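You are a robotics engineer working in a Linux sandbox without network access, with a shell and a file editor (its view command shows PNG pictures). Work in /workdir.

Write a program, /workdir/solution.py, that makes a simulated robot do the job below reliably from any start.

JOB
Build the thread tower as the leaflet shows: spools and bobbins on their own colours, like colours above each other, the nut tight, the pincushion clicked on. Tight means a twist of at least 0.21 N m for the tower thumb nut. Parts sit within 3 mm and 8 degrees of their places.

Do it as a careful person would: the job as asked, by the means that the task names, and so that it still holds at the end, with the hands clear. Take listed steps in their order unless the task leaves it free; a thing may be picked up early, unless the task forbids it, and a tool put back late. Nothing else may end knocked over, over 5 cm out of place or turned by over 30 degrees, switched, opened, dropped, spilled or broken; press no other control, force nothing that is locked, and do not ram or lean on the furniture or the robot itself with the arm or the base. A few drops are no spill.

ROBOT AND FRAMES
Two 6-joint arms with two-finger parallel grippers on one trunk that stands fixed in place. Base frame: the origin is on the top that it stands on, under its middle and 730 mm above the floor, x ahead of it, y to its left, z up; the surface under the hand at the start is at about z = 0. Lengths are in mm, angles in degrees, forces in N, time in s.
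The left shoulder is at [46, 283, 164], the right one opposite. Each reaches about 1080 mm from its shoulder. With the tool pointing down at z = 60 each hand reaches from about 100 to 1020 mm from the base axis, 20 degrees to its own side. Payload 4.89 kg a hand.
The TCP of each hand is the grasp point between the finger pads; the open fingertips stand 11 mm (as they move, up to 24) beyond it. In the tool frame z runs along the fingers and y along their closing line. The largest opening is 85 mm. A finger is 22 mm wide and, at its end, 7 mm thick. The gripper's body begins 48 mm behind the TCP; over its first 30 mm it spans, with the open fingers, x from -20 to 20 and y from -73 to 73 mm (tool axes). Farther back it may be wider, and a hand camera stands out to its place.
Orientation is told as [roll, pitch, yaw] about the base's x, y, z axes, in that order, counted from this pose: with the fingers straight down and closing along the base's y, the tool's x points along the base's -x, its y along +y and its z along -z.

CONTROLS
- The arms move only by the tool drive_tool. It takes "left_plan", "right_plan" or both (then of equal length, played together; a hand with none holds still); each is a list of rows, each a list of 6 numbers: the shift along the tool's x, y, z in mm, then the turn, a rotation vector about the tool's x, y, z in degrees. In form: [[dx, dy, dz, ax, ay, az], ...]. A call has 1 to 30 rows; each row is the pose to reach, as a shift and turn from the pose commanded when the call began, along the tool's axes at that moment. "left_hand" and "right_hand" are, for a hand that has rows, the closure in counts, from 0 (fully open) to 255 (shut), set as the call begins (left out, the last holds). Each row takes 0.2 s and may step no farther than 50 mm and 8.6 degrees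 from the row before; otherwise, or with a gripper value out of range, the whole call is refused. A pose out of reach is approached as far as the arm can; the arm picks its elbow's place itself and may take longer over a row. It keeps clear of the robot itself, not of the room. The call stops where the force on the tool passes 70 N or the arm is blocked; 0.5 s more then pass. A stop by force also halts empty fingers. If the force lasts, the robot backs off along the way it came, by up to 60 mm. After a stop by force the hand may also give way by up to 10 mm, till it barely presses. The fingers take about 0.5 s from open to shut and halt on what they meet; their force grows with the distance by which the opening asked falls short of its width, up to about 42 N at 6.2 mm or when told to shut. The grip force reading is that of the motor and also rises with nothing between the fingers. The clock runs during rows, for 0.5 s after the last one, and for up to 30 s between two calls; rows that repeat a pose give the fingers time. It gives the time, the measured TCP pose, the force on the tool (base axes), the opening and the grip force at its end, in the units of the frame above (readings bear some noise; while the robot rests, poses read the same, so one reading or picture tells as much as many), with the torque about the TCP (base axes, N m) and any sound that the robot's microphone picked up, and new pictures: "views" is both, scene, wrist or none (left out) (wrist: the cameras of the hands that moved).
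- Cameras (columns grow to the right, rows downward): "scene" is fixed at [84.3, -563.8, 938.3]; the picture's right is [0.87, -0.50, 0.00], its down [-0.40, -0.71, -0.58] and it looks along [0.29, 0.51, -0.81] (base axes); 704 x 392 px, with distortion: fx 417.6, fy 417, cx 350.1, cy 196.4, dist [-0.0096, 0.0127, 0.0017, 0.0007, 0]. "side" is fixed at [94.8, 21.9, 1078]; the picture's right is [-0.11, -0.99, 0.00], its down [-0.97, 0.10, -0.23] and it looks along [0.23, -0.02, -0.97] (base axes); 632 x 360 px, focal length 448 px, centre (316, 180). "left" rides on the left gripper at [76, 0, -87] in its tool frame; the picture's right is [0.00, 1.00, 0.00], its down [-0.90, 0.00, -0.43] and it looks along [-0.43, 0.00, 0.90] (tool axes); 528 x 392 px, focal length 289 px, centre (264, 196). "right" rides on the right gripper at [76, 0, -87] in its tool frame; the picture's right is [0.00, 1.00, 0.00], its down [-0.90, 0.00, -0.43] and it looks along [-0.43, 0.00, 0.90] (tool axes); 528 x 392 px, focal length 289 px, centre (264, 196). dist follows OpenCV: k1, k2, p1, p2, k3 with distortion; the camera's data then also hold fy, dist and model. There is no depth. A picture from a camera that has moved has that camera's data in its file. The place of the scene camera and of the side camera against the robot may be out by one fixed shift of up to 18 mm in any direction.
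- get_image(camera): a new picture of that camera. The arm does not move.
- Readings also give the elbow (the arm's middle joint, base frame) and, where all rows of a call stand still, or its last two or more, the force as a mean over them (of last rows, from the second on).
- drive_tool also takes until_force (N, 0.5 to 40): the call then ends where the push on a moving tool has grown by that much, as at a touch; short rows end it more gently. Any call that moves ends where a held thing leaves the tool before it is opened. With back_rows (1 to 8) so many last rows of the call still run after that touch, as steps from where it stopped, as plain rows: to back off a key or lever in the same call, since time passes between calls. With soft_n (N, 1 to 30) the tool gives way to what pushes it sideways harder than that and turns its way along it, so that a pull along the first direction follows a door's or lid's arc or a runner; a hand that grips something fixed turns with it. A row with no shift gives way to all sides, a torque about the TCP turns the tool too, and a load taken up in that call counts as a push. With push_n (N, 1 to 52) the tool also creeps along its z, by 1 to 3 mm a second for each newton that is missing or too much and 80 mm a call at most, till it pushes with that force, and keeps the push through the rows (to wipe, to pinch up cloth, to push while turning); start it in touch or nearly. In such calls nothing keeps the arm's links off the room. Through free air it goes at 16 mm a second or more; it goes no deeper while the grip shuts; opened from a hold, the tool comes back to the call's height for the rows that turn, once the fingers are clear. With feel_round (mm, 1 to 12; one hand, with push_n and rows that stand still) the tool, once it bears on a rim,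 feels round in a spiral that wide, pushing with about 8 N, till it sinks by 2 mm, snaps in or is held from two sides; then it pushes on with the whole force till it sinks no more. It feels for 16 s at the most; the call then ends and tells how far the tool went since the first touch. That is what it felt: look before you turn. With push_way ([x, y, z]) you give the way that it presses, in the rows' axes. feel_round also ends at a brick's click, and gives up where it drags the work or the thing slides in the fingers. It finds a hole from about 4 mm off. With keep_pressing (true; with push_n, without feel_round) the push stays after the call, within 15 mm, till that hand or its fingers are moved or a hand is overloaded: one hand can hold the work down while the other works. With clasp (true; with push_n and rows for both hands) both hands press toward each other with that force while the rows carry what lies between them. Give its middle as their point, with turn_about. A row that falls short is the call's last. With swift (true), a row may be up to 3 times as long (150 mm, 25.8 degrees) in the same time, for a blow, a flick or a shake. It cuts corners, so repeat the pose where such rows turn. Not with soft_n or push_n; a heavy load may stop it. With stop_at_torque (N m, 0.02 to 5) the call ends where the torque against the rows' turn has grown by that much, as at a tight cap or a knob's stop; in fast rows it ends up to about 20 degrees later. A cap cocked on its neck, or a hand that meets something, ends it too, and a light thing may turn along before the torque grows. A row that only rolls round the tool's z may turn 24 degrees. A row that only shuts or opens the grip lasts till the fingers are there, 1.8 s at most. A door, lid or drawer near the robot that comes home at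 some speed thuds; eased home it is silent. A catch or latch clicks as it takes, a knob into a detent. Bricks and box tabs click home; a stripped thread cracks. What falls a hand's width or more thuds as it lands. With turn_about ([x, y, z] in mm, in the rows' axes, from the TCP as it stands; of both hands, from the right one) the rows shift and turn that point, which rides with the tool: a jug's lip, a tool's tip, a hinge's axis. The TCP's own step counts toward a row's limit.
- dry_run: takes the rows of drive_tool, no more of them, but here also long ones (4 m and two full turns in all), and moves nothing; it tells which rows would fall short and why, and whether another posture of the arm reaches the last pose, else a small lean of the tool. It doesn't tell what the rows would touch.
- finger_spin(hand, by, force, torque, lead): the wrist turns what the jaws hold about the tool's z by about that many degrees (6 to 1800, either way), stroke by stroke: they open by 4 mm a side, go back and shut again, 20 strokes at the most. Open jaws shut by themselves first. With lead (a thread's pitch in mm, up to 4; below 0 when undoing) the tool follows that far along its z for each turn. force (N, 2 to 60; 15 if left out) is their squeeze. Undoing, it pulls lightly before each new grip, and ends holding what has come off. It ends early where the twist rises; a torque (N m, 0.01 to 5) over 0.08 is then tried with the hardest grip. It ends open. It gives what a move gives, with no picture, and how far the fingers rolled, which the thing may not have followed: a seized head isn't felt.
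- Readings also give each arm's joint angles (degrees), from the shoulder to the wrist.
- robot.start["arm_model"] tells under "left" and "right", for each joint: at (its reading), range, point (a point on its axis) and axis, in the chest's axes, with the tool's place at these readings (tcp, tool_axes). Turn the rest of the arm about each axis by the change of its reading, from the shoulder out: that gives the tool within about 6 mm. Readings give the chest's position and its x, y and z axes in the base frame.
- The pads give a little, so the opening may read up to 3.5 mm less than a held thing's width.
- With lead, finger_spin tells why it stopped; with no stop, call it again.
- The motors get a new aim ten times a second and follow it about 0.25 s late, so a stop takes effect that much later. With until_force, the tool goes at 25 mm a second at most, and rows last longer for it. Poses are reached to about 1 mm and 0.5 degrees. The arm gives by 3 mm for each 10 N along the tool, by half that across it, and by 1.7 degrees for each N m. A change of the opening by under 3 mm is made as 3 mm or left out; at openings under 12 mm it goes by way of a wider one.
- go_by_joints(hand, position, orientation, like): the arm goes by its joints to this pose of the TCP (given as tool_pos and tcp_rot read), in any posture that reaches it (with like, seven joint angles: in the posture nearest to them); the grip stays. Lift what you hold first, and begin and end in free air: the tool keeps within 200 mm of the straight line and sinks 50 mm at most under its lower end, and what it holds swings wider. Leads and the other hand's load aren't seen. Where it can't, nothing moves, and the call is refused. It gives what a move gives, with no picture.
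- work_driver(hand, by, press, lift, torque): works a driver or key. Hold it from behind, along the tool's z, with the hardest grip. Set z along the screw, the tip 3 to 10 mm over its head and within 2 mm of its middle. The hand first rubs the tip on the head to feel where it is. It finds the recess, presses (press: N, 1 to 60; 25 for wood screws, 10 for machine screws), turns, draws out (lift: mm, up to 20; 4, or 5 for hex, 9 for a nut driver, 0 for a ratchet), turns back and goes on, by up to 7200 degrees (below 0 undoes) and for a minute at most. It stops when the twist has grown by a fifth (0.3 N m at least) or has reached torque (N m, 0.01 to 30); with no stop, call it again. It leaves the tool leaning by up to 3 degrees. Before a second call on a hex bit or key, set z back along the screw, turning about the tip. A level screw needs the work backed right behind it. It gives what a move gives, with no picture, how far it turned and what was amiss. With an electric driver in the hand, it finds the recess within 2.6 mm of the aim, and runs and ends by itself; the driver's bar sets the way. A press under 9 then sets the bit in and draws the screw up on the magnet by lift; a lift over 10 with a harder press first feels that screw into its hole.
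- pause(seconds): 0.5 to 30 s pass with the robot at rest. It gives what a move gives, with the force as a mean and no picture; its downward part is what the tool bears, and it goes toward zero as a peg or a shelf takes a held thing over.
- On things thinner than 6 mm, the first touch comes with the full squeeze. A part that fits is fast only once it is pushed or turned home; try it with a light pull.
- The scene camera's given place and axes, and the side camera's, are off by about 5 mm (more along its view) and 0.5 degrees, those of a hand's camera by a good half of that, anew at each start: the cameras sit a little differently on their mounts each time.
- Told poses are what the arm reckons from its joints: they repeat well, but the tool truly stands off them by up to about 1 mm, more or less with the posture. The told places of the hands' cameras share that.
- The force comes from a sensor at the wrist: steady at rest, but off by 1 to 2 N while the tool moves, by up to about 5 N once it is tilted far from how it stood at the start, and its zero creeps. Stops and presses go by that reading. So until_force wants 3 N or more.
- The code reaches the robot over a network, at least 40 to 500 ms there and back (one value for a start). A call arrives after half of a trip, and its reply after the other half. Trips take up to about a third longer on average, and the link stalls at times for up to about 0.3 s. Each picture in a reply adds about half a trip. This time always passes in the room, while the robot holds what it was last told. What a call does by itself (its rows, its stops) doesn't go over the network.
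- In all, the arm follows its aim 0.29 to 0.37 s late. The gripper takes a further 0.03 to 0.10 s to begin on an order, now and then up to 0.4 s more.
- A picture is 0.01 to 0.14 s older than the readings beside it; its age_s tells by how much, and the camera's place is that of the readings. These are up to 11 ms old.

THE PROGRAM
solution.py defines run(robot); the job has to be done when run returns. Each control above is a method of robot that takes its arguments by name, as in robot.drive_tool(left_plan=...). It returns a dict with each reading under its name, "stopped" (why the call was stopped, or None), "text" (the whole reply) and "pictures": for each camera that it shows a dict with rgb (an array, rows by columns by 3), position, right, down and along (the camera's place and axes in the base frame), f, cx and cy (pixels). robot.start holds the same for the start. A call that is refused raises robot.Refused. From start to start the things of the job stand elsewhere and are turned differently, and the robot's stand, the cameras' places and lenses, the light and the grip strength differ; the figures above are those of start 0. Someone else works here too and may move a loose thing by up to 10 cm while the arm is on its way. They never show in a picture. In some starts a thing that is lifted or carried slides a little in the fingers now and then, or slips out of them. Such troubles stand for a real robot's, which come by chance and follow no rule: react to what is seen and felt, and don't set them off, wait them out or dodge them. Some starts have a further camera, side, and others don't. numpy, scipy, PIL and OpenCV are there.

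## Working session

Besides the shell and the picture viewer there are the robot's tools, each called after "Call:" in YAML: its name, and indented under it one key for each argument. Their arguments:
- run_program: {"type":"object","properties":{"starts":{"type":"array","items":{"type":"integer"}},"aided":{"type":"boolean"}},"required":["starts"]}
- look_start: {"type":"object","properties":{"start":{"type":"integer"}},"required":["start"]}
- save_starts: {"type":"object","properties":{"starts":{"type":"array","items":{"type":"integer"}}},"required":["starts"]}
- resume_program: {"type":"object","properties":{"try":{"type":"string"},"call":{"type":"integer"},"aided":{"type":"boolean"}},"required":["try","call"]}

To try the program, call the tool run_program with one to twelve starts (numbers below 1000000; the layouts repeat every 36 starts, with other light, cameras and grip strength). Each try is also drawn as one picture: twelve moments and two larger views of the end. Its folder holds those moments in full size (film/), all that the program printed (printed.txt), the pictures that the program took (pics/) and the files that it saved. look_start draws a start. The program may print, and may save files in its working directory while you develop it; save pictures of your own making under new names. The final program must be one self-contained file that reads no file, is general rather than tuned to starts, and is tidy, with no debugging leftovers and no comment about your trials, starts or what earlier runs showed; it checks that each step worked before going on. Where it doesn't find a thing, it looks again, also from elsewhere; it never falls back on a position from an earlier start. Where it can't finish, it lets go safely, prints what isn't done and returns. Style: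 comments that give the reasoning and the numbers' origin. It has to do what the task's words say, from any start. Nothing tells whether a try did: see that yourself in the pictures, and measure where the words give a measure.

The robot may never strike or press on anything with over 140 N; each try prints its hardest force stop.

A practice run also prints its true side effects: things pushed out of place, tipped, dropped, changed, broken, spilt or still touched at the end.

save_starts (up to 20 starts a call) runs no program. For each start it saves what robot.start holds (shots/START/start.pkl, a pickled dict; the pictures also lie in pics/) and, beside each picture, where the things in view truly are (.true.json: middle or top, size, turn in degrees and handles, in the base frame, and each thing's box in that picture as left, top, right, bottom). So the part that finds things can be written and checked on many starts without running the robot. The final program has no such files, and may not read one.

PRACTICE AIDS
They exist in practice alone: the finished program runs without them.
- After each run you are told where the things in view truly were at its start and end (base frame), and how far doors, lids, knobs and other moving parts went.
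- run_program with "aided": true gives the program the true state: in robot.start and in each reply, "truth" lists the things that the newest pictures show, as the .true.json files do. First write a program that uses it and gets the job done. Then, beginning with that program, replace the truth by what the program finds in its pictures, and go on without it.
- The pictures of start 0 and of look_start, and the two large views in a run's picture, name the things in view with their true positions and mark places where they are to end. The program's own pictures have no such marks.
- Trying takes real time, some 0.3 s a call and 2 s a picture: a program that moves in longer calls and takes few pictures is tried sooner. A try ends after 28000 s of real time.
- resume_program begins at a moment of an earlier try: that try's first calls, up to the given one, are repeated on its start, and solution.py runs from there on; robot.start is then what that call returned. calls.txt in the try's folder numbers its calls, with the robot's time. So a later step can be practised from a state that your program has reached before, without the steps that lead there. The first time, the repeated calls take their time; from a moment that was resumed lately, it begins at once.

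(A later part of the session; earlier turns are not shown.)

```bash
cd /workdir && sed -n 293,326p src/p1.py; cat src/p2.py
```

```text
        distance = np.where(found, steps[best[1]] + 0.125 * (before[best] - after[best]) / bend, 0)
        return distance, np.clip(1.5 * self.across(pixels + distance[:, None] * normals, normals), 0, 1) * found

    def across(self, pixels, normals):
        """1 where a clear edge crosses the normal squarely, -1 where it runs along it."""
        return (self.field.take(self.cells(*pixels.T)) * (normals[:, 0] - 1j * normals[:, 1]) ** 2).real


def fit_outlines(views, outlines, to_cameras, spread, reach):
    """Find the numbers for which the outlines lie on the pictures' edges.

    to_cameras(numbers) gives the part's pose in each camera; the numbers start at 0 and are
    expected within spread.  Returns them and the share of the outlines that found its edge.
    """
    numbers, spread = np.zeros(len(spread)), np.asarray(spread, float)
    used = [index for index, edges in enumerate(outlines) if edges.shape[1]]
    if not used:
        return numbers, 0.0
    ends = np.cumsum([outlines[index].shape[1] for index in used])[:-1]

    def project(values, ahead=0.0):
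        poses = to_cameras(values)
        return np.vstack([views[index].pixels(apply(poses[index], outlines[index][0] + ahead * outlines[index][1]))
                          for index in used])

    for span in np.geomspace(reach, 1.5, 5):
        pixels = project(numbers)
        normals = (project(numbers, 0.001) - pixels)[:, ::-1] * [1, -1]
        normals /= norm(normals, axis=1, keepdims=True) + 1e-12
        distance, clarity = np.hstack([views[index].nearest_edges(*piece, span) for index, *piece
                                       in zip(used, np.split(pixels, ends), np.split(normals, ends))])
        slopes = np.stack([((project(numbers + 0.01 * unit) - pixels) * normals).sum(1) / 0.01
                           for unit in np.eye(len(numbers))], 1)
        step = np.zeros(len(numbers))


# ----------------------------------------------------------------- the arms
# The pose of a hand is [x, y, z, yaw, lean] of its grip point.  It leans about the line along
# which the jaws close, so the pads always stand upright; at a positive lean the camera rises.

GRIP_DEPTH = 12.0  # the grip point lies midway between the TCP and the shut fingertips
HAND_TO_TOOL = shifted(GRIP_DEPTH * UP) @ np.diag([-1.0, 1, -1, 1])
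HAND_EYE = np.array([-76.0, 0, 87 + GRIP_DEPTH])
# Balls (x, y, z, radius) round the camera, the palm, the gripper's body and the wrist.
HAND_BALLS = np.array([(-80, 0, 109, 32)] + [(0, y, 80, 20) for y in (-44, -22, 0, 22, 44)]
                      + [(0, 0, z, 42) for z in (130, 165, 200)] + [(0, 0, 254, 55)], float)
WALL, SHELF = 735, 700  # the wall stands at x = 750 and the shelf hangs at z = 725
OPENINGS, COUNTS = (0, 18.5, 31.2, 41.3, 52.3, 68.4, 85.2), (255, 200, 160, 130, 100, 50, 0)


class Trouble(Exception):
    """A step went wrong in a way that a fresh look and a new try may mend."""


class GiveUp(Exception):
    """The job can't be finished."""


def hand_frame(pose):
    pose = np.asarray(pose, float)
    return frame(pose[..., :3], pose[..., 3], pose[..., 4])


def hand_pose(matrix):
    return np.r_[matrix[:3, 3], azimuth(matrix[:3, 1]) - 90, np.degrees(np.arctan2(-matrix[2, 0], matrix[2, 2]))]


def raised(pose, height):
    return pose + height * np.eye(5)[2]


def along(corners, step, turn=8):
    """Poses along a chain of straight legs, at most step mm and turn degrees apart, without the first."""
    legs = []
    for start, end in zip(corners, corners[1:]):
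        count = int(np.ceil(max(norm((end - start)[:3]) / step, norm((end - start)[3:]) / turn)))
        legs.append(np.linspace(start, end, count + 1)[1:])
    return np.vstack(legs) if sum(map(len, legs)) else np.array(corners[-1:])


def placed_balls(poses, balls):
    centres = apply(hand_frame(poses), balls[:, :3])
    return np.dstack([centres, np.broadcast_to(balls[:, 3], centres.shape[:2])])


def gaps(balls, cylinders):
    """For each pose, ball and cylinder near by: the gap sideways, and the gap above the cylinder."""
    x, y, z, size = np.moveaxis(balls[..., None].astype(np.float32), 2, 0)
    cylinders = np.array(cylinders, np.float32)
    reach = cylinders[:, 2:3] + 100
    near = ((cylinders[:, :2] > [x.min(), y.min()] - reach) & (cylinders[:, :2] < [x.max(), y.max()] + reach)).all(1)
    at_x, at_y, radius, _, top = cylinders[near].T
    return np.hypot(x - at_x, y - at_y) - size - radius, z - size - top


class Arm:
    def __init__(self, robot, side):
        self.robot, self.side = robot, side
        self.sign = 1 if side == "left" else -1
        self.shoulder = np.add(robot.start["arm_model"][side]["point"][0], robot.start["chest position"])
        self.mount = np.eye(4)     # how the camera sits, against how it is told to
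        self.offset = np.zeros(3)  # from this arm's own reckoning to the frame shared by both
        self.held = None           # the part in the jaws, with its pose in the hand's frame
        self.heard = ""            # the sounds since this was last cleared
        self.read(robot.start)
        self.aim, self.readings = self.told_tool, 1

    def read(self, reply):
        turn = Rotation.from_euler("xyz", reply[self.side + "_tcp_rot"], degrees=True).as_rotvec(degrees=True)
        self.told_tool = shifted(reply[self.side + "_tool_pos"], turn) @ np.diag([-1.0, 1, -1, 1])
        self.opening = reply[self.side + "_gripper_width"]
        self.force = norm(reply[self.side + "_contact_force"])
        self.torque = reply[self.side + "_ft_torque"][2]
        self.heard += str(reply.get("heard", ""))
        return reply

    def hand_of(self, tool):
        return shifted(self.offset) @ tool @ inverse(HAND_TO_TOOL)

    @property
    def hand(self):
        """The frame of the hand as measured."""
        return self.hand_of(self.told_tool)

    @property
    def pose(self):
        """The pose of the hand as commanded."""
        return self.unwound(hand_pose(self.hand_of(self.aim)))

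    @property
    def load(self):
        """The held part where it is now."""
        return Part(self.held.kind, self.hand @ self.held.pose, self.held.colour)

    # The lengths below are those of the robot's arm model: upper arm 425, forearm 392, wrist
    # links 133 and 100, wrist to TCP 242.  The upper arm and the wrist stand out to the inner side.

    def pan(self, poses):
        """The direction of the arm's plane, and the wrist as seen from the shoulder."""
        wrist = apply(hand_frame(poses), (242 + GRIP_DEPTH) * UP) - self.shoulder
        swing = np.degrees(np.arcsin(133.3 / np.maximum(norm(wrist[..., :2], axis=-1), 133.3)))
        return azimuth(wrist) + self.sign * swing, wrist

    def unwound(self, poses):
        """The same poses with the yaw counted within the wrist's range, so that no move crosses its end."""
        poses, pan = np.array(poses, float), self.pan(poses)[0]
        poses[..., 3] = pan + wrapped(poses[..., 3] - pan)
        return poses

    def links(self, poses):
        """From the shoulder: the elbow, the forearm's end, and the arm's inner side."""
        pan, wrist = self.pan(poses)
        inward = heading(pan - 90 * self.sign)
        forward = np.cross(heading(pan + 90), hand_frame(poses)[:, :3, 2])
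        end = wrist - 100 * forward / norm(forward, axis=1, keepdims=True) - 133.3 * inward
        span = norm(end, axis=1)
        slope = (np.arctan2(end[:, 2], (end * heading(pan)).sum(1))
                 + np.arccos(np.clip((425 ** 2 - 392 ** 2 + span ** 2) / (2 * 425 * span), -1, 1)))[:, None]
        return 425 * (np.cos(slope) * heading(pan) + np.sin(slope) * UP), end, inward

    def slack(self, poses):
        """How far (mm or degrees) each pose stays from the arm's limits, the robot's own body and the room."""
        elbow, end, inward = self.links(poses)
        pan, wrist = self.pan(poses)
        span = norm(end, axis=1)
        margins = [span - 152, 790 - span, norm(wrist[:, :2], axis=1) - 190, 3 * (163 - np.abs(poses[:, 3] - pan))]
        balls = placed_balls(poses, np.vstack([HAND_BALLS, [(0, y, 25, 15) for y in (-20, 20)]]))
        margins += [limit - (balls[..., axis] + balls[..., 3]).max(1) for axis, limit in ((0, WALL), (2, SHELF))]
        trunk = -self.shoulder
        for start, way, radius in ((0 * UP, -164 * UP, 72), (0 * UP, 150 * inward, 72),
                                   (138 * inward, elbow, 72), (trunk, 1000 * UP, 35)):
            offset, way = balls[..., :3] - self.shoulder - start[..., None, :], way[..., None, :]
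            share = np.clip((offset * way).sum(2) / (way * way).sum(-1), 0, 1)
            margins.append((norm(offset - share[..., None] * way, axis=2) - balls[..., 3] - radius).min(1))
        return np.min(margins, 0)

    def balls(self, poses, opening, held=None):
        """Balls that outline the fingers, the hand, the wrist and a held part, for each pose."""
        corners = finger_sections(opening)[:, :-1]
        points = np.concatenate([corners, (corners[:, :, :2] + corners[:, :, 2:]) / 2], 2).reshape(-1, 3)
        points = apply(HAND_TO_TOOL, points)
        if held:
            ring = held.kind.radius * heading(np.arange(0, 360, 20))
            points = np.vstack([points, apply(held.pose, np.vstack([0.4 * ring, ring, ring + held.kind.height * UP]))])
        balls = placed_balls(poses, np.vstack([np.c_[points, np.zeros(len(points))], HAND_BALLS]))
        _, end, inward = self.links(poses)
        housings = self.shoulder + np.stack([end, end + 133.3 * inward], 1)
        return np.hstack([balls, np.dstack([housings, np.full(housings.shape[:2], 60)])])

    def crowding(self, poses, opening, cylinders, held=None):
        """A cost for each pose that grows as the hand nears things or the arm its limits; endless where it can't be."""
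        slack = self.slack(poses)
        cost = np.full(len(poses), np.inf)
        if (slack > 0).any():
            gap = np.maximum(*gaps(self.balls(poses[slack > 0], opening, held), cylinders)).min(1)
            squeeze = np.clip(1 - gap / 14, 0, 1) ** 2
            cost[slack > 0] = np.where((gap < 0.5).any(1), np.inf, 10 * np.sqrt((squeeze ** 2).sum(1)) + squeeze.sum(1))
        return cost + np.clip(1 - slack / 25, 0, 1) ** 2

    def rows(self, poses):
        """The poses as rows of drive_tool.  A turn that passes 180 degrees counts on, instead of flipping."""
        tools = inverse(self.aim) @ shifted(-self.offset) @ hand_frame(poses) @ HAND_TO_TOOL
        rows = np.c_[tools[:, :3, 3], Rotation.from_matrix(tools[:, :3, :3]).as_rotvec(degrees=True)]
        for before, turn in zip(rows[:, 3:], rows[1:, 3:]):
            if norm(turn - before) > 180:
                turn *= 1 - 360 / norm(turn)
        return rows.tolist()

    def objection(self, corners):
        """What the robot's own check has against a chain of poses; empty if nothing."""
        try:
            text = self.robot.dry_run(**{self.side + "_plan": self.rows(along(corners, 400, 40))})["text"]
        except self.robot.Refused as refusal:
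            trace("dry refused", refusal)  # dev
            return f"refused: {refusal}"
        if "short" in text: trace("dry", corners[-1], text)  # dev
        return text if "short" in text else ""

    def route(self, way, cylinders, opening):
        """Corners of a clear route to a way's first pose: up, across and down.  None if the arm can't go it all.

        Close to its own base the arm has no room to turn the hand, so it may first have to swing out.
        """
        start, goal = self.pose, way[0]
        for distance, lift in ((0, 0), (290, 0), (340, 0), (0, 90), (340, 90), (400, 90)):
            stops = [start]
            for pose in (start, goal):
                outward = pose[:2] - self.shoulder[:2]
                if norm(outward) < distance:
                    stops.append(self.unwound(np.r_[self.shoulder[:2] + outward * distance / norm(outward), pose[2:]]))
            corners = [start]
            for first, second in zip(stops, stops[1:] + [goal]):
                poses = along([first, second], 10)
                aside, above = gaps(self.balls(poses, opening, self.held), cylinders)
                level = np.max(np.where(aside < 12, poses[:, 2, None, None] - above, 0), initial=0) + 14 + lift
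                corners += [raised(pose, max(0, level - pose[2])) for pose in (corners[-1], second)]
            corners.append(goal)
            if self.slack(along(corners, 20)).min() > min(0, *self.slack(np.array([start, goal]))) - 3:
                objection = self.objection(corners + list(way[1:]))
                if not objection:
                    return corners
                if "no clear posture" in objection:
                    break  # the way's end itself is out of reach
        return None

    def drive(self, poses, opening=None, **options):
        """One call of drive_tool through these poses."""
        if opening is not None:
            options[self.side + "_hand"] = int(np.interp(opening, OPENINGS, COUNTS))
        rows = self.rows(poses)
        while norm(rows[0][3:]) > 8.5:  # a stop may have left the tool askew
            rows.insert(0, [0.7 * value for value in rows[0]])
        reply = self.read(self.robot.drive_tool(**{self.side + "_plan": rows}, **options))
        self.aim = self.aim @ shifted(rows[-1][:3], rows[-1][3:])
        # Rows count from the commanded pose, which is never told.  The tool lands up to
        # 0.6 mm beside it, so a running mean of the readings knows it better than the last one.
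        miss = inverse(self.aim) @ self.told_tool
        self.readings = 1 if reply["stopped"] or "push_n" in options or norm(miss[:3, 3]) > 3 else self.readings + 1
        share = max(0.3, 1 / self.readings)
        turn = Rotation.from_matrix(miss[:3, :3]).as_rotvec(degrees=True)
        self.aim = self.aim @ shifted(share * miss[:3, 3], share * turn)
        trace("   drive", self.side[0], poses[-1], len(rows), "miss", miss[:3, 3], "F", reply[self.side + "_contact_force"], "w", self.opening, {k: v for k, v in options.items() if k != "push_way"}, extras(reply))  # dev
        if self.held and self.opening < 6:  # half the thinnest part
            lost, self.held = self.held, None
            raise Trouble(f"the {lost.name} slipped out of the fingers")
        return reply

    def move(self, goal, step=30, **options):
        """Go straight to a pose.  Returns why the arm stopped short, if it did."""
        poses = along([self.pose, self.unwound(goal)], step)
        for piece in np.array_split(poses, int(np.ceil(len(poses) / 21))):  # under half a turn a call
            stopped = self.drive(piece, **options)["stopped"]
            if stopped:
                return stopped
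        return None

    def follow(self, corners, opening):
        """Go along a route, coming to rest at each corner so that the lagging arm doesn't cut it.

        The jaws take the new opening on the way across, when they are clear of everything.
        """
        for index, corner in enumerate(corners):
            change = opening if index == 2 and opening and abs(opening - self.opening) > 1 else None
            if change or np.abs(corner - self.pose).max() > 0.5:
                stopped = self.move(corner, opening=change)
                if self.force > 10:  # twice what a tilt can make the sensor read
                    stopped = "it met something"
                if not stopped and norm(self.hand[:3, 3] - corner[:3]) > 4:
                    stopped = self.move(corner)
                if stopped or norm(self.hand[:3, 3] - corner[:3]) > 8:
                    raise Trouble(f"the {self.side} arm was held up: {stopped or 'out of reach'}")

    def begin_one(self, ways, cylinders, opening=None):
        """Go to the start of the first way (a chain of poses) that the arm can go.  Returns its index, or None."""
        for index, way in enumerate(ways):
            corners = self.route(self.unwound(way), cylinders, max(self.opening, opening or 0))
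            if corners:
                self.follow(corners, opening)
                return index
        return None

    def go(self, goal, cylinders, opening=None):
        if self.begin_one([[goal]], cylinders, opening) is None:
            raise Trouble(f"the {self.side} arm has no clear way")

    def jaws(self, opening):
        self.drive([self.pose], opening)

    def look(self):
        return View(self.drive([self.pose], views="wrist")["pictures"][self.side], self)

    def press(self, force, **options):
        """Bear straight down with this force."""
        reply = self.drive([self.pose] * 4, push_n=force, push_way=(-self.aim[2, :3]).tolist(), **options)
        if not reply["stopped"]:  # the commanded pose stays deeper than the tool: the arm gives 0.3 mm a newton
            self.aim = shifted(-0.3 * reply[self.side + "_contact_force"][2] * UP) @ self.aim

    def spin(self, **options):
        reply = self.read(self.robot.finger_spin(hand=self.side, **options))
        self.aim, self.readings = self.told_tool, 1
        trace("   spin", self.pose, reply[self.side + "_ft_torque"], extras(reply))  # dev
        return reply
```

```bash
cd /workdir && sed -n 1,400p src/p3.py
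```

```text
# ------------------------------------------------------- what stands where

@dataclass(frozen=True)
class Step:
    """One picture of the leaflet: which parts go where."""
    kind: Kind
    host: Kind     # the part that gives the place
    height: float  # of the seat above the host's foot
    entry: float   # of the top of the peg or rod above the seat


STEPS = (Step(SPOOL, BASE, 22, 33), Step(LONG, BASE, 22, 164), Step(TIER, BASE, 86, 100),
         Step(BOBBIN, TIER, 8, 15), Step(SHORT, BASE, 112, 74), Step(TOP, BASE, 140, 46),
         Step(NUT, BASE, 166, 20), Step(THIMBLE, TOP, 6.5, 12), Step(CUSHION, BASE, 177, 9))


def carry(group, pose):
    """Move some parts together, so that the first one comes to this pose."""
    motion = pose @ inverse(group[0].pose)
    for part in group:
        part.pose = motion @ part.pose


def cheapest(costs, count):
    """The indices of so many of the lowest finite costs."""
    return np.argsort(costs)[:min(count, np.isfinite(costs).sum())]


class Bench:
    """What is known of the things on the table, and the looking that keeps it true."""

    def __init__(self, robot):
        self.arms = [Arm(robot, side) for side in ("left", "right")]
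        self.active = None   # the arm that may be near the tower
        self.tower = []      # the base and what is on it
        self.loose = []      # the parts that wait
        self.middle = 0.0    # y of the line between the two trays
        self.trays = {}      # the area of each arm's tray
        self.furniture = []  # cylinders for the trays' rims and what stands beside them
        self.felt = []       # cylinders where the fingers have met something unseen
        self.searches = 0

    @property
    def base(self):
        return self.tower[0]

    @property
    def parts(self):
        return self.tower + self.loose

    @property
    def hosts(self):
        """The base, and the tiers that are on it."""
        return [part for part in self.tower if part.kind.spots]

    def built(self, kind):
        return [part for part in self.tower if part.kind is kind]

    def lacking(self, kind):
        """How many parts of a kind are not accounted for."""
        return kind.count - sum(part.kind is kind for part in self.parts)

    def obstacles(self, but=None):
        table = [(400, 0, 2000, 0, 0)]
        return table + cylinders_of(self.parts, but) + self.furniture + self.felt

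    def ground(self, places):
        """The height of what lies under each place: the table, a tray's floor, the base or a tier."""
        places, heights = places[..., :2], np.zeros(places.shape[:-1])
        for low, high in self.trays.values():
            heights[((places > low) & (places < high)).all(-1)] = LEVELS[1]
        for host in self.hosts:
            heights[norm(places - host.place[:2], axis=-1) < host.kind.radius] = host.place[2] + host.kind.body[0][1]
        return heights

    def open_ground(self, place):
        """Whether a part can be there: on the table, but not in the basket, the leaflet's pictures or the robot."""
        taken = [(*arm.shoulder[:2], 70) for arm in self.arms] + [(0, 0, 50)]
        taken += [(x, y, radius) for x, y, radius, _, top in self.furniture if top > RIM_TOP]
        on_table = 0 < place[0] < 700 and abs(place[1]) < 700
        return on_table and all(norm(place[:2] - (x, y)) > radius for x, y, radius in taken)

    def other(self, arm):
        return self.arms[arm is self.arms[0]]

    def park(self, arm):
        """Out to its own side, where the hand is clear of the tower and its camera still sees it."""
        arm.go([400, 400 * arm.sign, 268, -100 * arm.sign, -15], self.obstacles(), OPENINGS[-1])

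    def use(self, arm):
        """One arm works at a time, so the two never meet."""
        if self.active is not arm:
            self.park(self.other(arm))
        self.active = arm
        return arm

    def use_arm_for(self, place):
        return self.use(self.arms[0 if place[1] > self.middle else 1])

    def look_at(self, target, yaw, lean=0, distance=330):
        """A picture of the target from the pose nearest to the wanted one.  The right arm mirrors the yaw."""
        arm, obstacles = self.active, self.obstacles()
        turns, leans = (values.ravel() for values in np.meshgrid(np.arange(-180, 180, 15), np.arange(-20, 31, 10)))
        poses = np.c_[np.zeros((len(turns), 3)), yaw * arm.sign + turns, leans]
        # 20 degrees off the fingers' direction lies the middle of what they leave free.
        poses[:, :3] = target - apply(hand_frame(poses), HAND_EYE - distance * frame(lean=-20)[:3, 2])
        poses, opening = arm.unwound(poses), None if arm.held else OPENINGS[-1]
        costs = arm.crowding(poses, opening or arm.opening, obstacles, arm.held)
        costs += np.hypot(turns, 2 * (leans - lean)) / 30
        arm.begin_one(poses[cheapest(costs, 20), None], obstacles, opening)
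        return arm.look()

    def look_round(self, target, distance):
        """Pictures of a target from three sides, and from other ones than the last time."""
        self.searches += 1
        return [self.look_at(target, yaw + 30 * (self.searches % 3), 0, distance) for yaw in (30, -60, -150)]

    # ---- the first look round

    def find_base(self, arm):
        """Find the base, and use its discs as a target to calibrate this arm's camera on."""
        self.use(arm)
        ahead = np.array([(300, 0, 0), (260, 150, 0), (260, -150, 0), (450, 0, 0)])
        for guess in [part.place for part in self.tower] + list(ahead):
            view = self.look_at(guess, -45, 0, 400)
            found = candidates(BASE, [view], square(guess, 180), levels=(0,))
            if not found or found[0].quality < 0.55:
                continue
            views = [view] + [self.look_at(found[0].place + 40 * UP, yaw, lean)
                              for yaw, lean in ((-115, 0), (-35, -20), (45, 20))]
            base = calibrate(arm, views, found[0])
            trace("base", arm.side, base.place, base.yaw, base.quality, arm.mount[:3, 3])  # dev
            if base.quality > 0.7 and measure(base, views[-1:]).quality > 0.7:
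                turn_to_orange(base, views)
                return base
        raise GiveUp("the base is nowhere to be seen")

    def furnish(self, arm, corners):
        """Note a tray, its rim (10 wide), and what stands beside it: the basket or the leaflet."""
        low, high = self.trays[arm] = corners.min(0), corners.max(0)
        outer = corners + 5 * np.sign(corners - corners.mean(0))
        self.furniture += [(x, y, 5, 0, RIM_TOP) for start, end in zip(outer, np.roll(outer, 1, 0))
                           for x, y in np.linspace(start, end, 36, endpoint=False)]
        if arm.sign > 0:  # the basket, 220 by 200 and with its cloth 80 high, begins 58 beside the left tray
            self.furniture += [(low[0] + x, high[1] + y, 30, 0, 80)
                               for x in range(18, 190, 28) for y in range(85, 240, 30)]
        else:             # the leaflet leans back from the right tray's far rim by 0.63 of its height
            self.furniture += [(high[0] + 45 + 0.63 * z, y, 25, 0, z + 15)
                               for z in range(0, 270, 30) for y in np.arange(low[1] - 40, high[1] + 50, 30)]

    def admit(self, part, views):
        """Count a measured part among the loose ones, if it is really there and one like it is lacking."""
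        kind = part.kind
        if (not self.lacking(kind) or not self.open_ground(part.middle) or conviction(part, views, self.parts) < 0
                or crowds(kind, part.tilt, part.middle, self.parts)):
            return False
        if kind.count == len(COLOURS):
            misfits = np.abs(wrapped(tint(part, views, self.parts)[0] - HUES))
            misfits[[other.colour for other in self.parts if other.kind is kind]] = np.inf
            part.colour = misfits.argmin()
            if misfits.min() > 18:  # a colour cast shifts hues by up to 12; red and orange lie 21 apart
                trace("bad colour", part.kind.name, part.place, tint(part, views, self.parts))  # dev
                return False
        if kind is TIER:
            turn_to_orange(part, views)
        self.loose.append(part)
        trace("admit", part.name, part.middle, "q %.2f shown %.2f tilt %.0f" % (part.quality, part.shown, part.tilt))  # dev
        return True

    def survey(self, arm, twist=0):
        """Look over an arm's tray and the table round it from four sides.  Big parts claim their places first."""
        self.use(arm)
        y = self.middle + 275 * arm.sign
        area = square(np.array([350, y]), np.array([250, 220]))
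        views = [self.look_at((x, y, 0), yaw + twist, 0, distance)
                 for x, yaw, distance in ((350, 60, 360), (280, 0, 330), (440, 0, 330), (350, -70, 360))]
        corners = None if arm in self.trays else find_tray(views, area)
        if corners is not None:
            self.furnish(arm, corners)
        for kind in filter(self.lacking, LOOSE_KINDS):
            for part in candidates(kind, views, area, self.parts):
                self.admit(part, views)

    def get_bearings(self):
        left, right = self.arms
        self.tower = [self.find_base(right)]
        self.middle = self.base.place[1]
        self.survey(right)
        base = self.find_base(left)
        # The arms' reckonings differ by a mm or two; more than that means that the base was moved.
        if norm(base.place - self.base.place) < 5:
            left.offset = self.base.place - base.place
        else:
            self.tower = [base]
        self.survey(left)
        for arm in self.arms:  # what isn't known can't be kept clear of
            if arm not in self.trays or any(map(self.lacking, LOOSE_KINDS)):
                self.survey(arm, 35)

    # ---- parts that have fallen or been moved

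    def inspect(self, guess):
        """Look at a likely part from close by.  Admit it, as it stands, lies or leans, if it is really there."""
        kind, views = guess.kind, self.look_round(guess.middle, 230)
        area, others = square(guess.middle, 15), self.parts
        resting, leaning = (candidates(kind, views, area, others, [self.ground], tilts, 2)[:3]
                            for tilts in ((0, *kind.falls), (25, 50, 70, 110, 150)))
        free = [measure(part, views, others, spread=(3, 3, 3, 10, 10, 10)) for part in resting + leaning]
        free = [part for part in free if part.bottom > self.ground(part.middle) - 1.5]
        # A free fit always matches a little better, so a part at rest on the flat gets a head start.
        part = max(resting + free, key=lambda part: part.quality + 0.12 * (part in resting), default=guess)
        trace("inspect", kind.name, guess.middle, "guess %.2f/%.0f" % (guess.quality, guess.tilt), ["%.2f/%.0f" % (p.quality, p.tilt) for p in resting[:3]], ["%.2f/%.0f" % (p.quality, p.tilt) for p in free], part.middle - guess.middle, "conv %.2f" % conviction(part, views, others), truth(part))  # dev
        if part.upright:
            part.pose = frame(part.place, part.yaw)
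        return part is not guess and self.admit(part, views)

    def search_round(self, place):
        """Look at the ground round a place: forget the parts that have left, and find those that are lacking."""
        self.use_arm_for(place)
        views = self.look_round(np.r_[place[:2], 0], 340)
        for part in list(self.loose):
            seen = measure(part, views, self.parts)
            if seen.shown > 1.2 and (seen.quality < 0.5 * part.quality or norm(seen.middle - part.middle) > 3):
                trace("gone", part.name, seen.place - part.place, "q %.2f shown %.2f" % (seen.quality, seen.shown))  # dev
                self.loose.remove(part)
        for kind in filter(self.lacking, LOOSE_KINDS):
            guesses = candidates(kind, views, square(place, 200), self.parts, [self.ground], (0, *kind.falls), 25)
            guesses = [guess for guess in guesses if self.open_ground(guess.middle)]
            doubts, tried = [-conviction(guess, views, self.parts) for guess in guesses], []
            for doubt, guess in sorted(zip(doubts, guesses), key=lambda pair: pair[0]):
                fresh = all(norm(guess.middle - other.middle) > 15 for other in tried + self.parts)
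                if self.lacking(kind) and len(tried) < 3 and doubt < 0.2 and fresh and not self.inspect(guess):
                    tried.append(guess)

    def waiting(self, kind):
        """The loose parts of a kind.  If none is known, go over both trays again, and then over the whole table."""
        arms = self.arms if kind in (SPOOL, BOBBIN, LONG, SHORT) else self.arms[::-1]
        searches = [(self.survey, arm) for arm in arms]
        searches += [(self.search_round, np.array([x, self.middle + arm.sign * y])) for arm in arms
                     for x, y in ((330, 270), (170, 130), (480, 100), (540, 340), (300, 480))]
        while not any(part.kind is kind for part in self.loose):
            if not searches:
                raise GiveUp(f"a {kind.name} is nowhere to be found")
            search, where = searches.pop(0)
            search(where)
        return [part for part in self.loose if part.kind is kind]

    def check_loose(self, view, target):
        """Measure the target afresh, and make sure that it and its neighbours are still in their places."""
        for part in sorted(self.loose, key=lambda part: part is not target):
            summit = np.r_[part.middle[:2], part.top]
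            if norm((part.place - target.place)[:2]) > 130 or hidden(summit[None], view.eye, self.furniture).any():
                continue
            seen = measure(part, [view], self.parts, reach=5.0)
            if part is target or seen.shown > 0.8 and seen.quality < 0.5: trace("hover", part.name, part is target, seen.place - part.place, round(wrapped(seen.yaw - part.yaw), 1), "q %.2f shown %.2f" % (seen.quality, seen.shown))  # dev
            if part is target and seen.quality > 0.5 * part.quality:
                part.pose = seen.pose
            elif part is target and seen.shown > 0.3 or seen.shown > 0.9 and seen.quality < 0.3 * part.quality:
                self.loose.remove(part)
                raise Trouble(f"the {part.name} has been moved")

    # ---- the tower

    def storey(self, host):
        """The base or a tier, and the parts on its pegs."""
        kinds = [step.kind for step in STEPS if step.host is host.kind and step.kind.count > 1]
        return [host] + [part for part in self.tower if part.kind in kinds]

    def adjust(self, group, views, spread):
        """Move a group of the tower's parts to where the views show them.  Returns whether they do."""
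        hiding = self.tower + ([self.active.load] if self.active.held else [])
        seen = measure(group[0], views, hiding, group[1:], spread=spread)
        trace("tower" if group is self.tower else "  storey " + seen.name, seen.place - group[0].place, round(wrapped(seen.yaw - group[0].yaw), 2), "q %.2f shown %.2f" % (seen.quality, seen.shown), truth(seen))  # dev
        if seen.quality < 0.5 or seen.shown < 0.05:
            return False
        seen.pose[2, 3] = group[0].place[2]
        carry(group, seen.pose)
        return True

    def sight_tower(self, views):
        """Bring the whole tower, and then each storey within its play on the rod, to where the views show it."""
        if not self.adjust(self.tower, views, (3, 3, 0.3, 0, 0, 2)):
            return False
        for host in self.hosts:
            self.adjust(self.storey(host), views, (0, 0, 0, 0, 0, 2))
        return True

    def sight_on_peg(self, part, entry):
        """A part of the tower as it is seen, at whatever height on its peg."""
        others, spread = [other for other in self.tower if other is not part], (1, 1, 0, 0, 0, 2)
        fit = measure_turn if part.kind.spots else measure
        seen = fit(part, [self.active.look()], others, spread=spread)
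        # To the slanting camera, a part that sits 3 mm too high seems to stand 1.6 mm farther off.
        if seen.quality > 0.5 and norm(seen.place - part.place) < 1.5:
            return seen
        trace("doubt", part.name, seen.place - part.place, "q %.2f shown %.2f" % (seen.quality, seen.shown))  # dev
        views = self.look_round(part.middle, 250)
        self.sight_tower(views)
        tries = [fit(Part(part.kind, shifted(rise * UP) @ part.pose, part.colour), views, others, spread=spread)
                 for rise in np.arange(0, entry + 4, 4)]
        trace("rises", ["%.2f" % p.quality for p in tries[:5]])  # dev
        return max(tries, key=lambda seen: seen.quality * (seen.shown > 0.4) + 0.05 * (seen is tries[0]))

    def is_missing(self, part, views):
        """Whether the views show a part's peg bare.  Seated, it matches by over 0.5; its disc alone by about 0.2."""
        seen = measure(part, views, self.tower, spread=(0.3, 0.3, 0, 0, 0, 0), reach=2.0)
        trace("review", part.name, seen.place - part.place, "q %.2f shown %.2f" % (seen.quality, seen.shown))  # dev
        return seen.shown > 0.6 and seen.quality < 0.42

    def review(self):
        """Look at the tower from all round.  A part that seems to be off its peg gets a closer look."""
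        views = [self.look_at(self.base.place + 90 * UP, yaw, -10, 300) for yaw in (90, 0, -90, -180)]
        if not self.sight_tower(views):
            self.refind_tower()
        for part in self.tower:
            if part.kind.count > 1 and self.is_missing(part, views):
                inward = azimuth(self.base.place - part.place) * self.active.sign
                if self.is_missing(part, [self.look_at(part.middle, inward + turn, -10, 230) for turn in (-45, 0, 45)]):
                    self.tower.remove(part)
                    raise Trouble(f"the {part.name} has left its peg")

    def refind_tower(self):
        """The tower doesn't show where it was: find its uppermost ring of discs again."""
        mark = (self.built(TIER) or self.tower)[0]
        views = self.look_round(self.base.place + 70 * UP, 340)
        if self.sight_tower(views):
            return
        found = candidates(mark.kind, views, square(mark.place, 150), levels=mark.place[2:])
        if not found or found[0].quality < 0.5:
            raise Trouble("the tower can't be made out")
        turn_to_orange(found[0], views)
        carry(self.tower, found[0].pose @ inverse(mark.pose) @ self.base.pose)
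        self.sight_tower(views)


# ------------------------------------------------------------------ the job

NUT_SEAT = 159     # the nut slides to 166, where its thread takes; the rest is screwed
NUT_PITCH = 1.25   # M8
NUT_RUN = 1980     # it turns freely for just under six turns; this is five and a half
NUT_TIGHT = 0.27   # N m: the 0.21 asked for, and the 0.06 by which the reading wavers
NUT_TWIST = 0.3    # N m at which a stroke stops
NUT_STROKE = np.array([0, 0, -NUT_PITCH / 6, -60, 0])  # a sixth of a turn
JAW_ROOM = 13      # how much wider than a part the jaws open
FLOOR_GAP = 1.5    # what the fingertips keep off the ground; poses are good to 1 mm
LEANS = (0, 10, -10, 20, -20, 30, -30, 35, -35, 40, 45, 50)
LOW_LEANS = np.arange(-45.0, 76, 5)  # near the ground: from where the camera would touch it to where the wrist would
SYMMETRY = {TIER: 360, TOP: 180}     # the tiers have to be turned like the base; all else is round
REVIEW_AFTER = (BOBBIN, TOP, NUT, CUSHION)  # each makes the pegs below harder to get at, or may shake them
PATIENCE = 24      # moves in a row that add nothing: enough to take ten parts off and put them back


@dataclass
class Grasp:
    cost: float
    take: np.ndarray  # the hand's pose as the jaws close
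    width: float      # what they should then read
    yaw: float        # how the hand is to stand when it sets the part
    lean: float


def corner_depth(lean):
    """How far the lowest corner of the 22 mm wide fingertips lies under the grip point."""
    return GRIP_DEPTH * np.cos(np.radians(lean)) + 11 * np.abs(np.sin(np.radians(lean)))


def grips(part, yaws, leans):
    """Hand poses that hold a part: a standing one at its grip height, a fallen one about its middle."""
    kind, (yaws, leans) = part.kind, np.broadcast_arrays(yaws, leans)
    if part.upright:
        heights = part.bottom + kind.tip + corner_depth(leans)
    else:
        heights = np.maximum(part.middle[2], part.bottom + FLOOR_GAP + corner_depth(leans))
    return np.c_[np.tile(part.middle[:2], (len(yaws), 1)), heights, yaws, leans]


def above(pose, part):
    """The pose raised so that the fingertips clear the part by 30 mm and the camera sees all of it."""
    return np.r_[pose[:2], part.top + 32 + corner_depth(pose[4]), pose[3:]]


class Job(Bench):
    """The handling of the parts, in the leaflet's order."""

    def __init__(self, robot):
        super().__init__(robot)
        self.nut_run = NUT_RUN  # what is left of it
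        self.tight = False
        self.tried = []         # the grips since the tower last grew
        self.reviewed = None    # the uppermost part when the tower was last found whole

    # ---- taking

    def approach(self, part, grasps):
        """Bring the open jaws over a part for the best grasp that the arm can reach.  Returns that grasp, or None."""
        for grasp in grasps:  # what has just failed is better tried from another side
            grasp.cost += 8 * sum(norm((grasp.take - take) / [5, 5, 20, 40, 40]) < 1 for take in self.tried)
        for grasp in sorted(grasps, key=lambda grasp: grasp.cost)[:100]:
```

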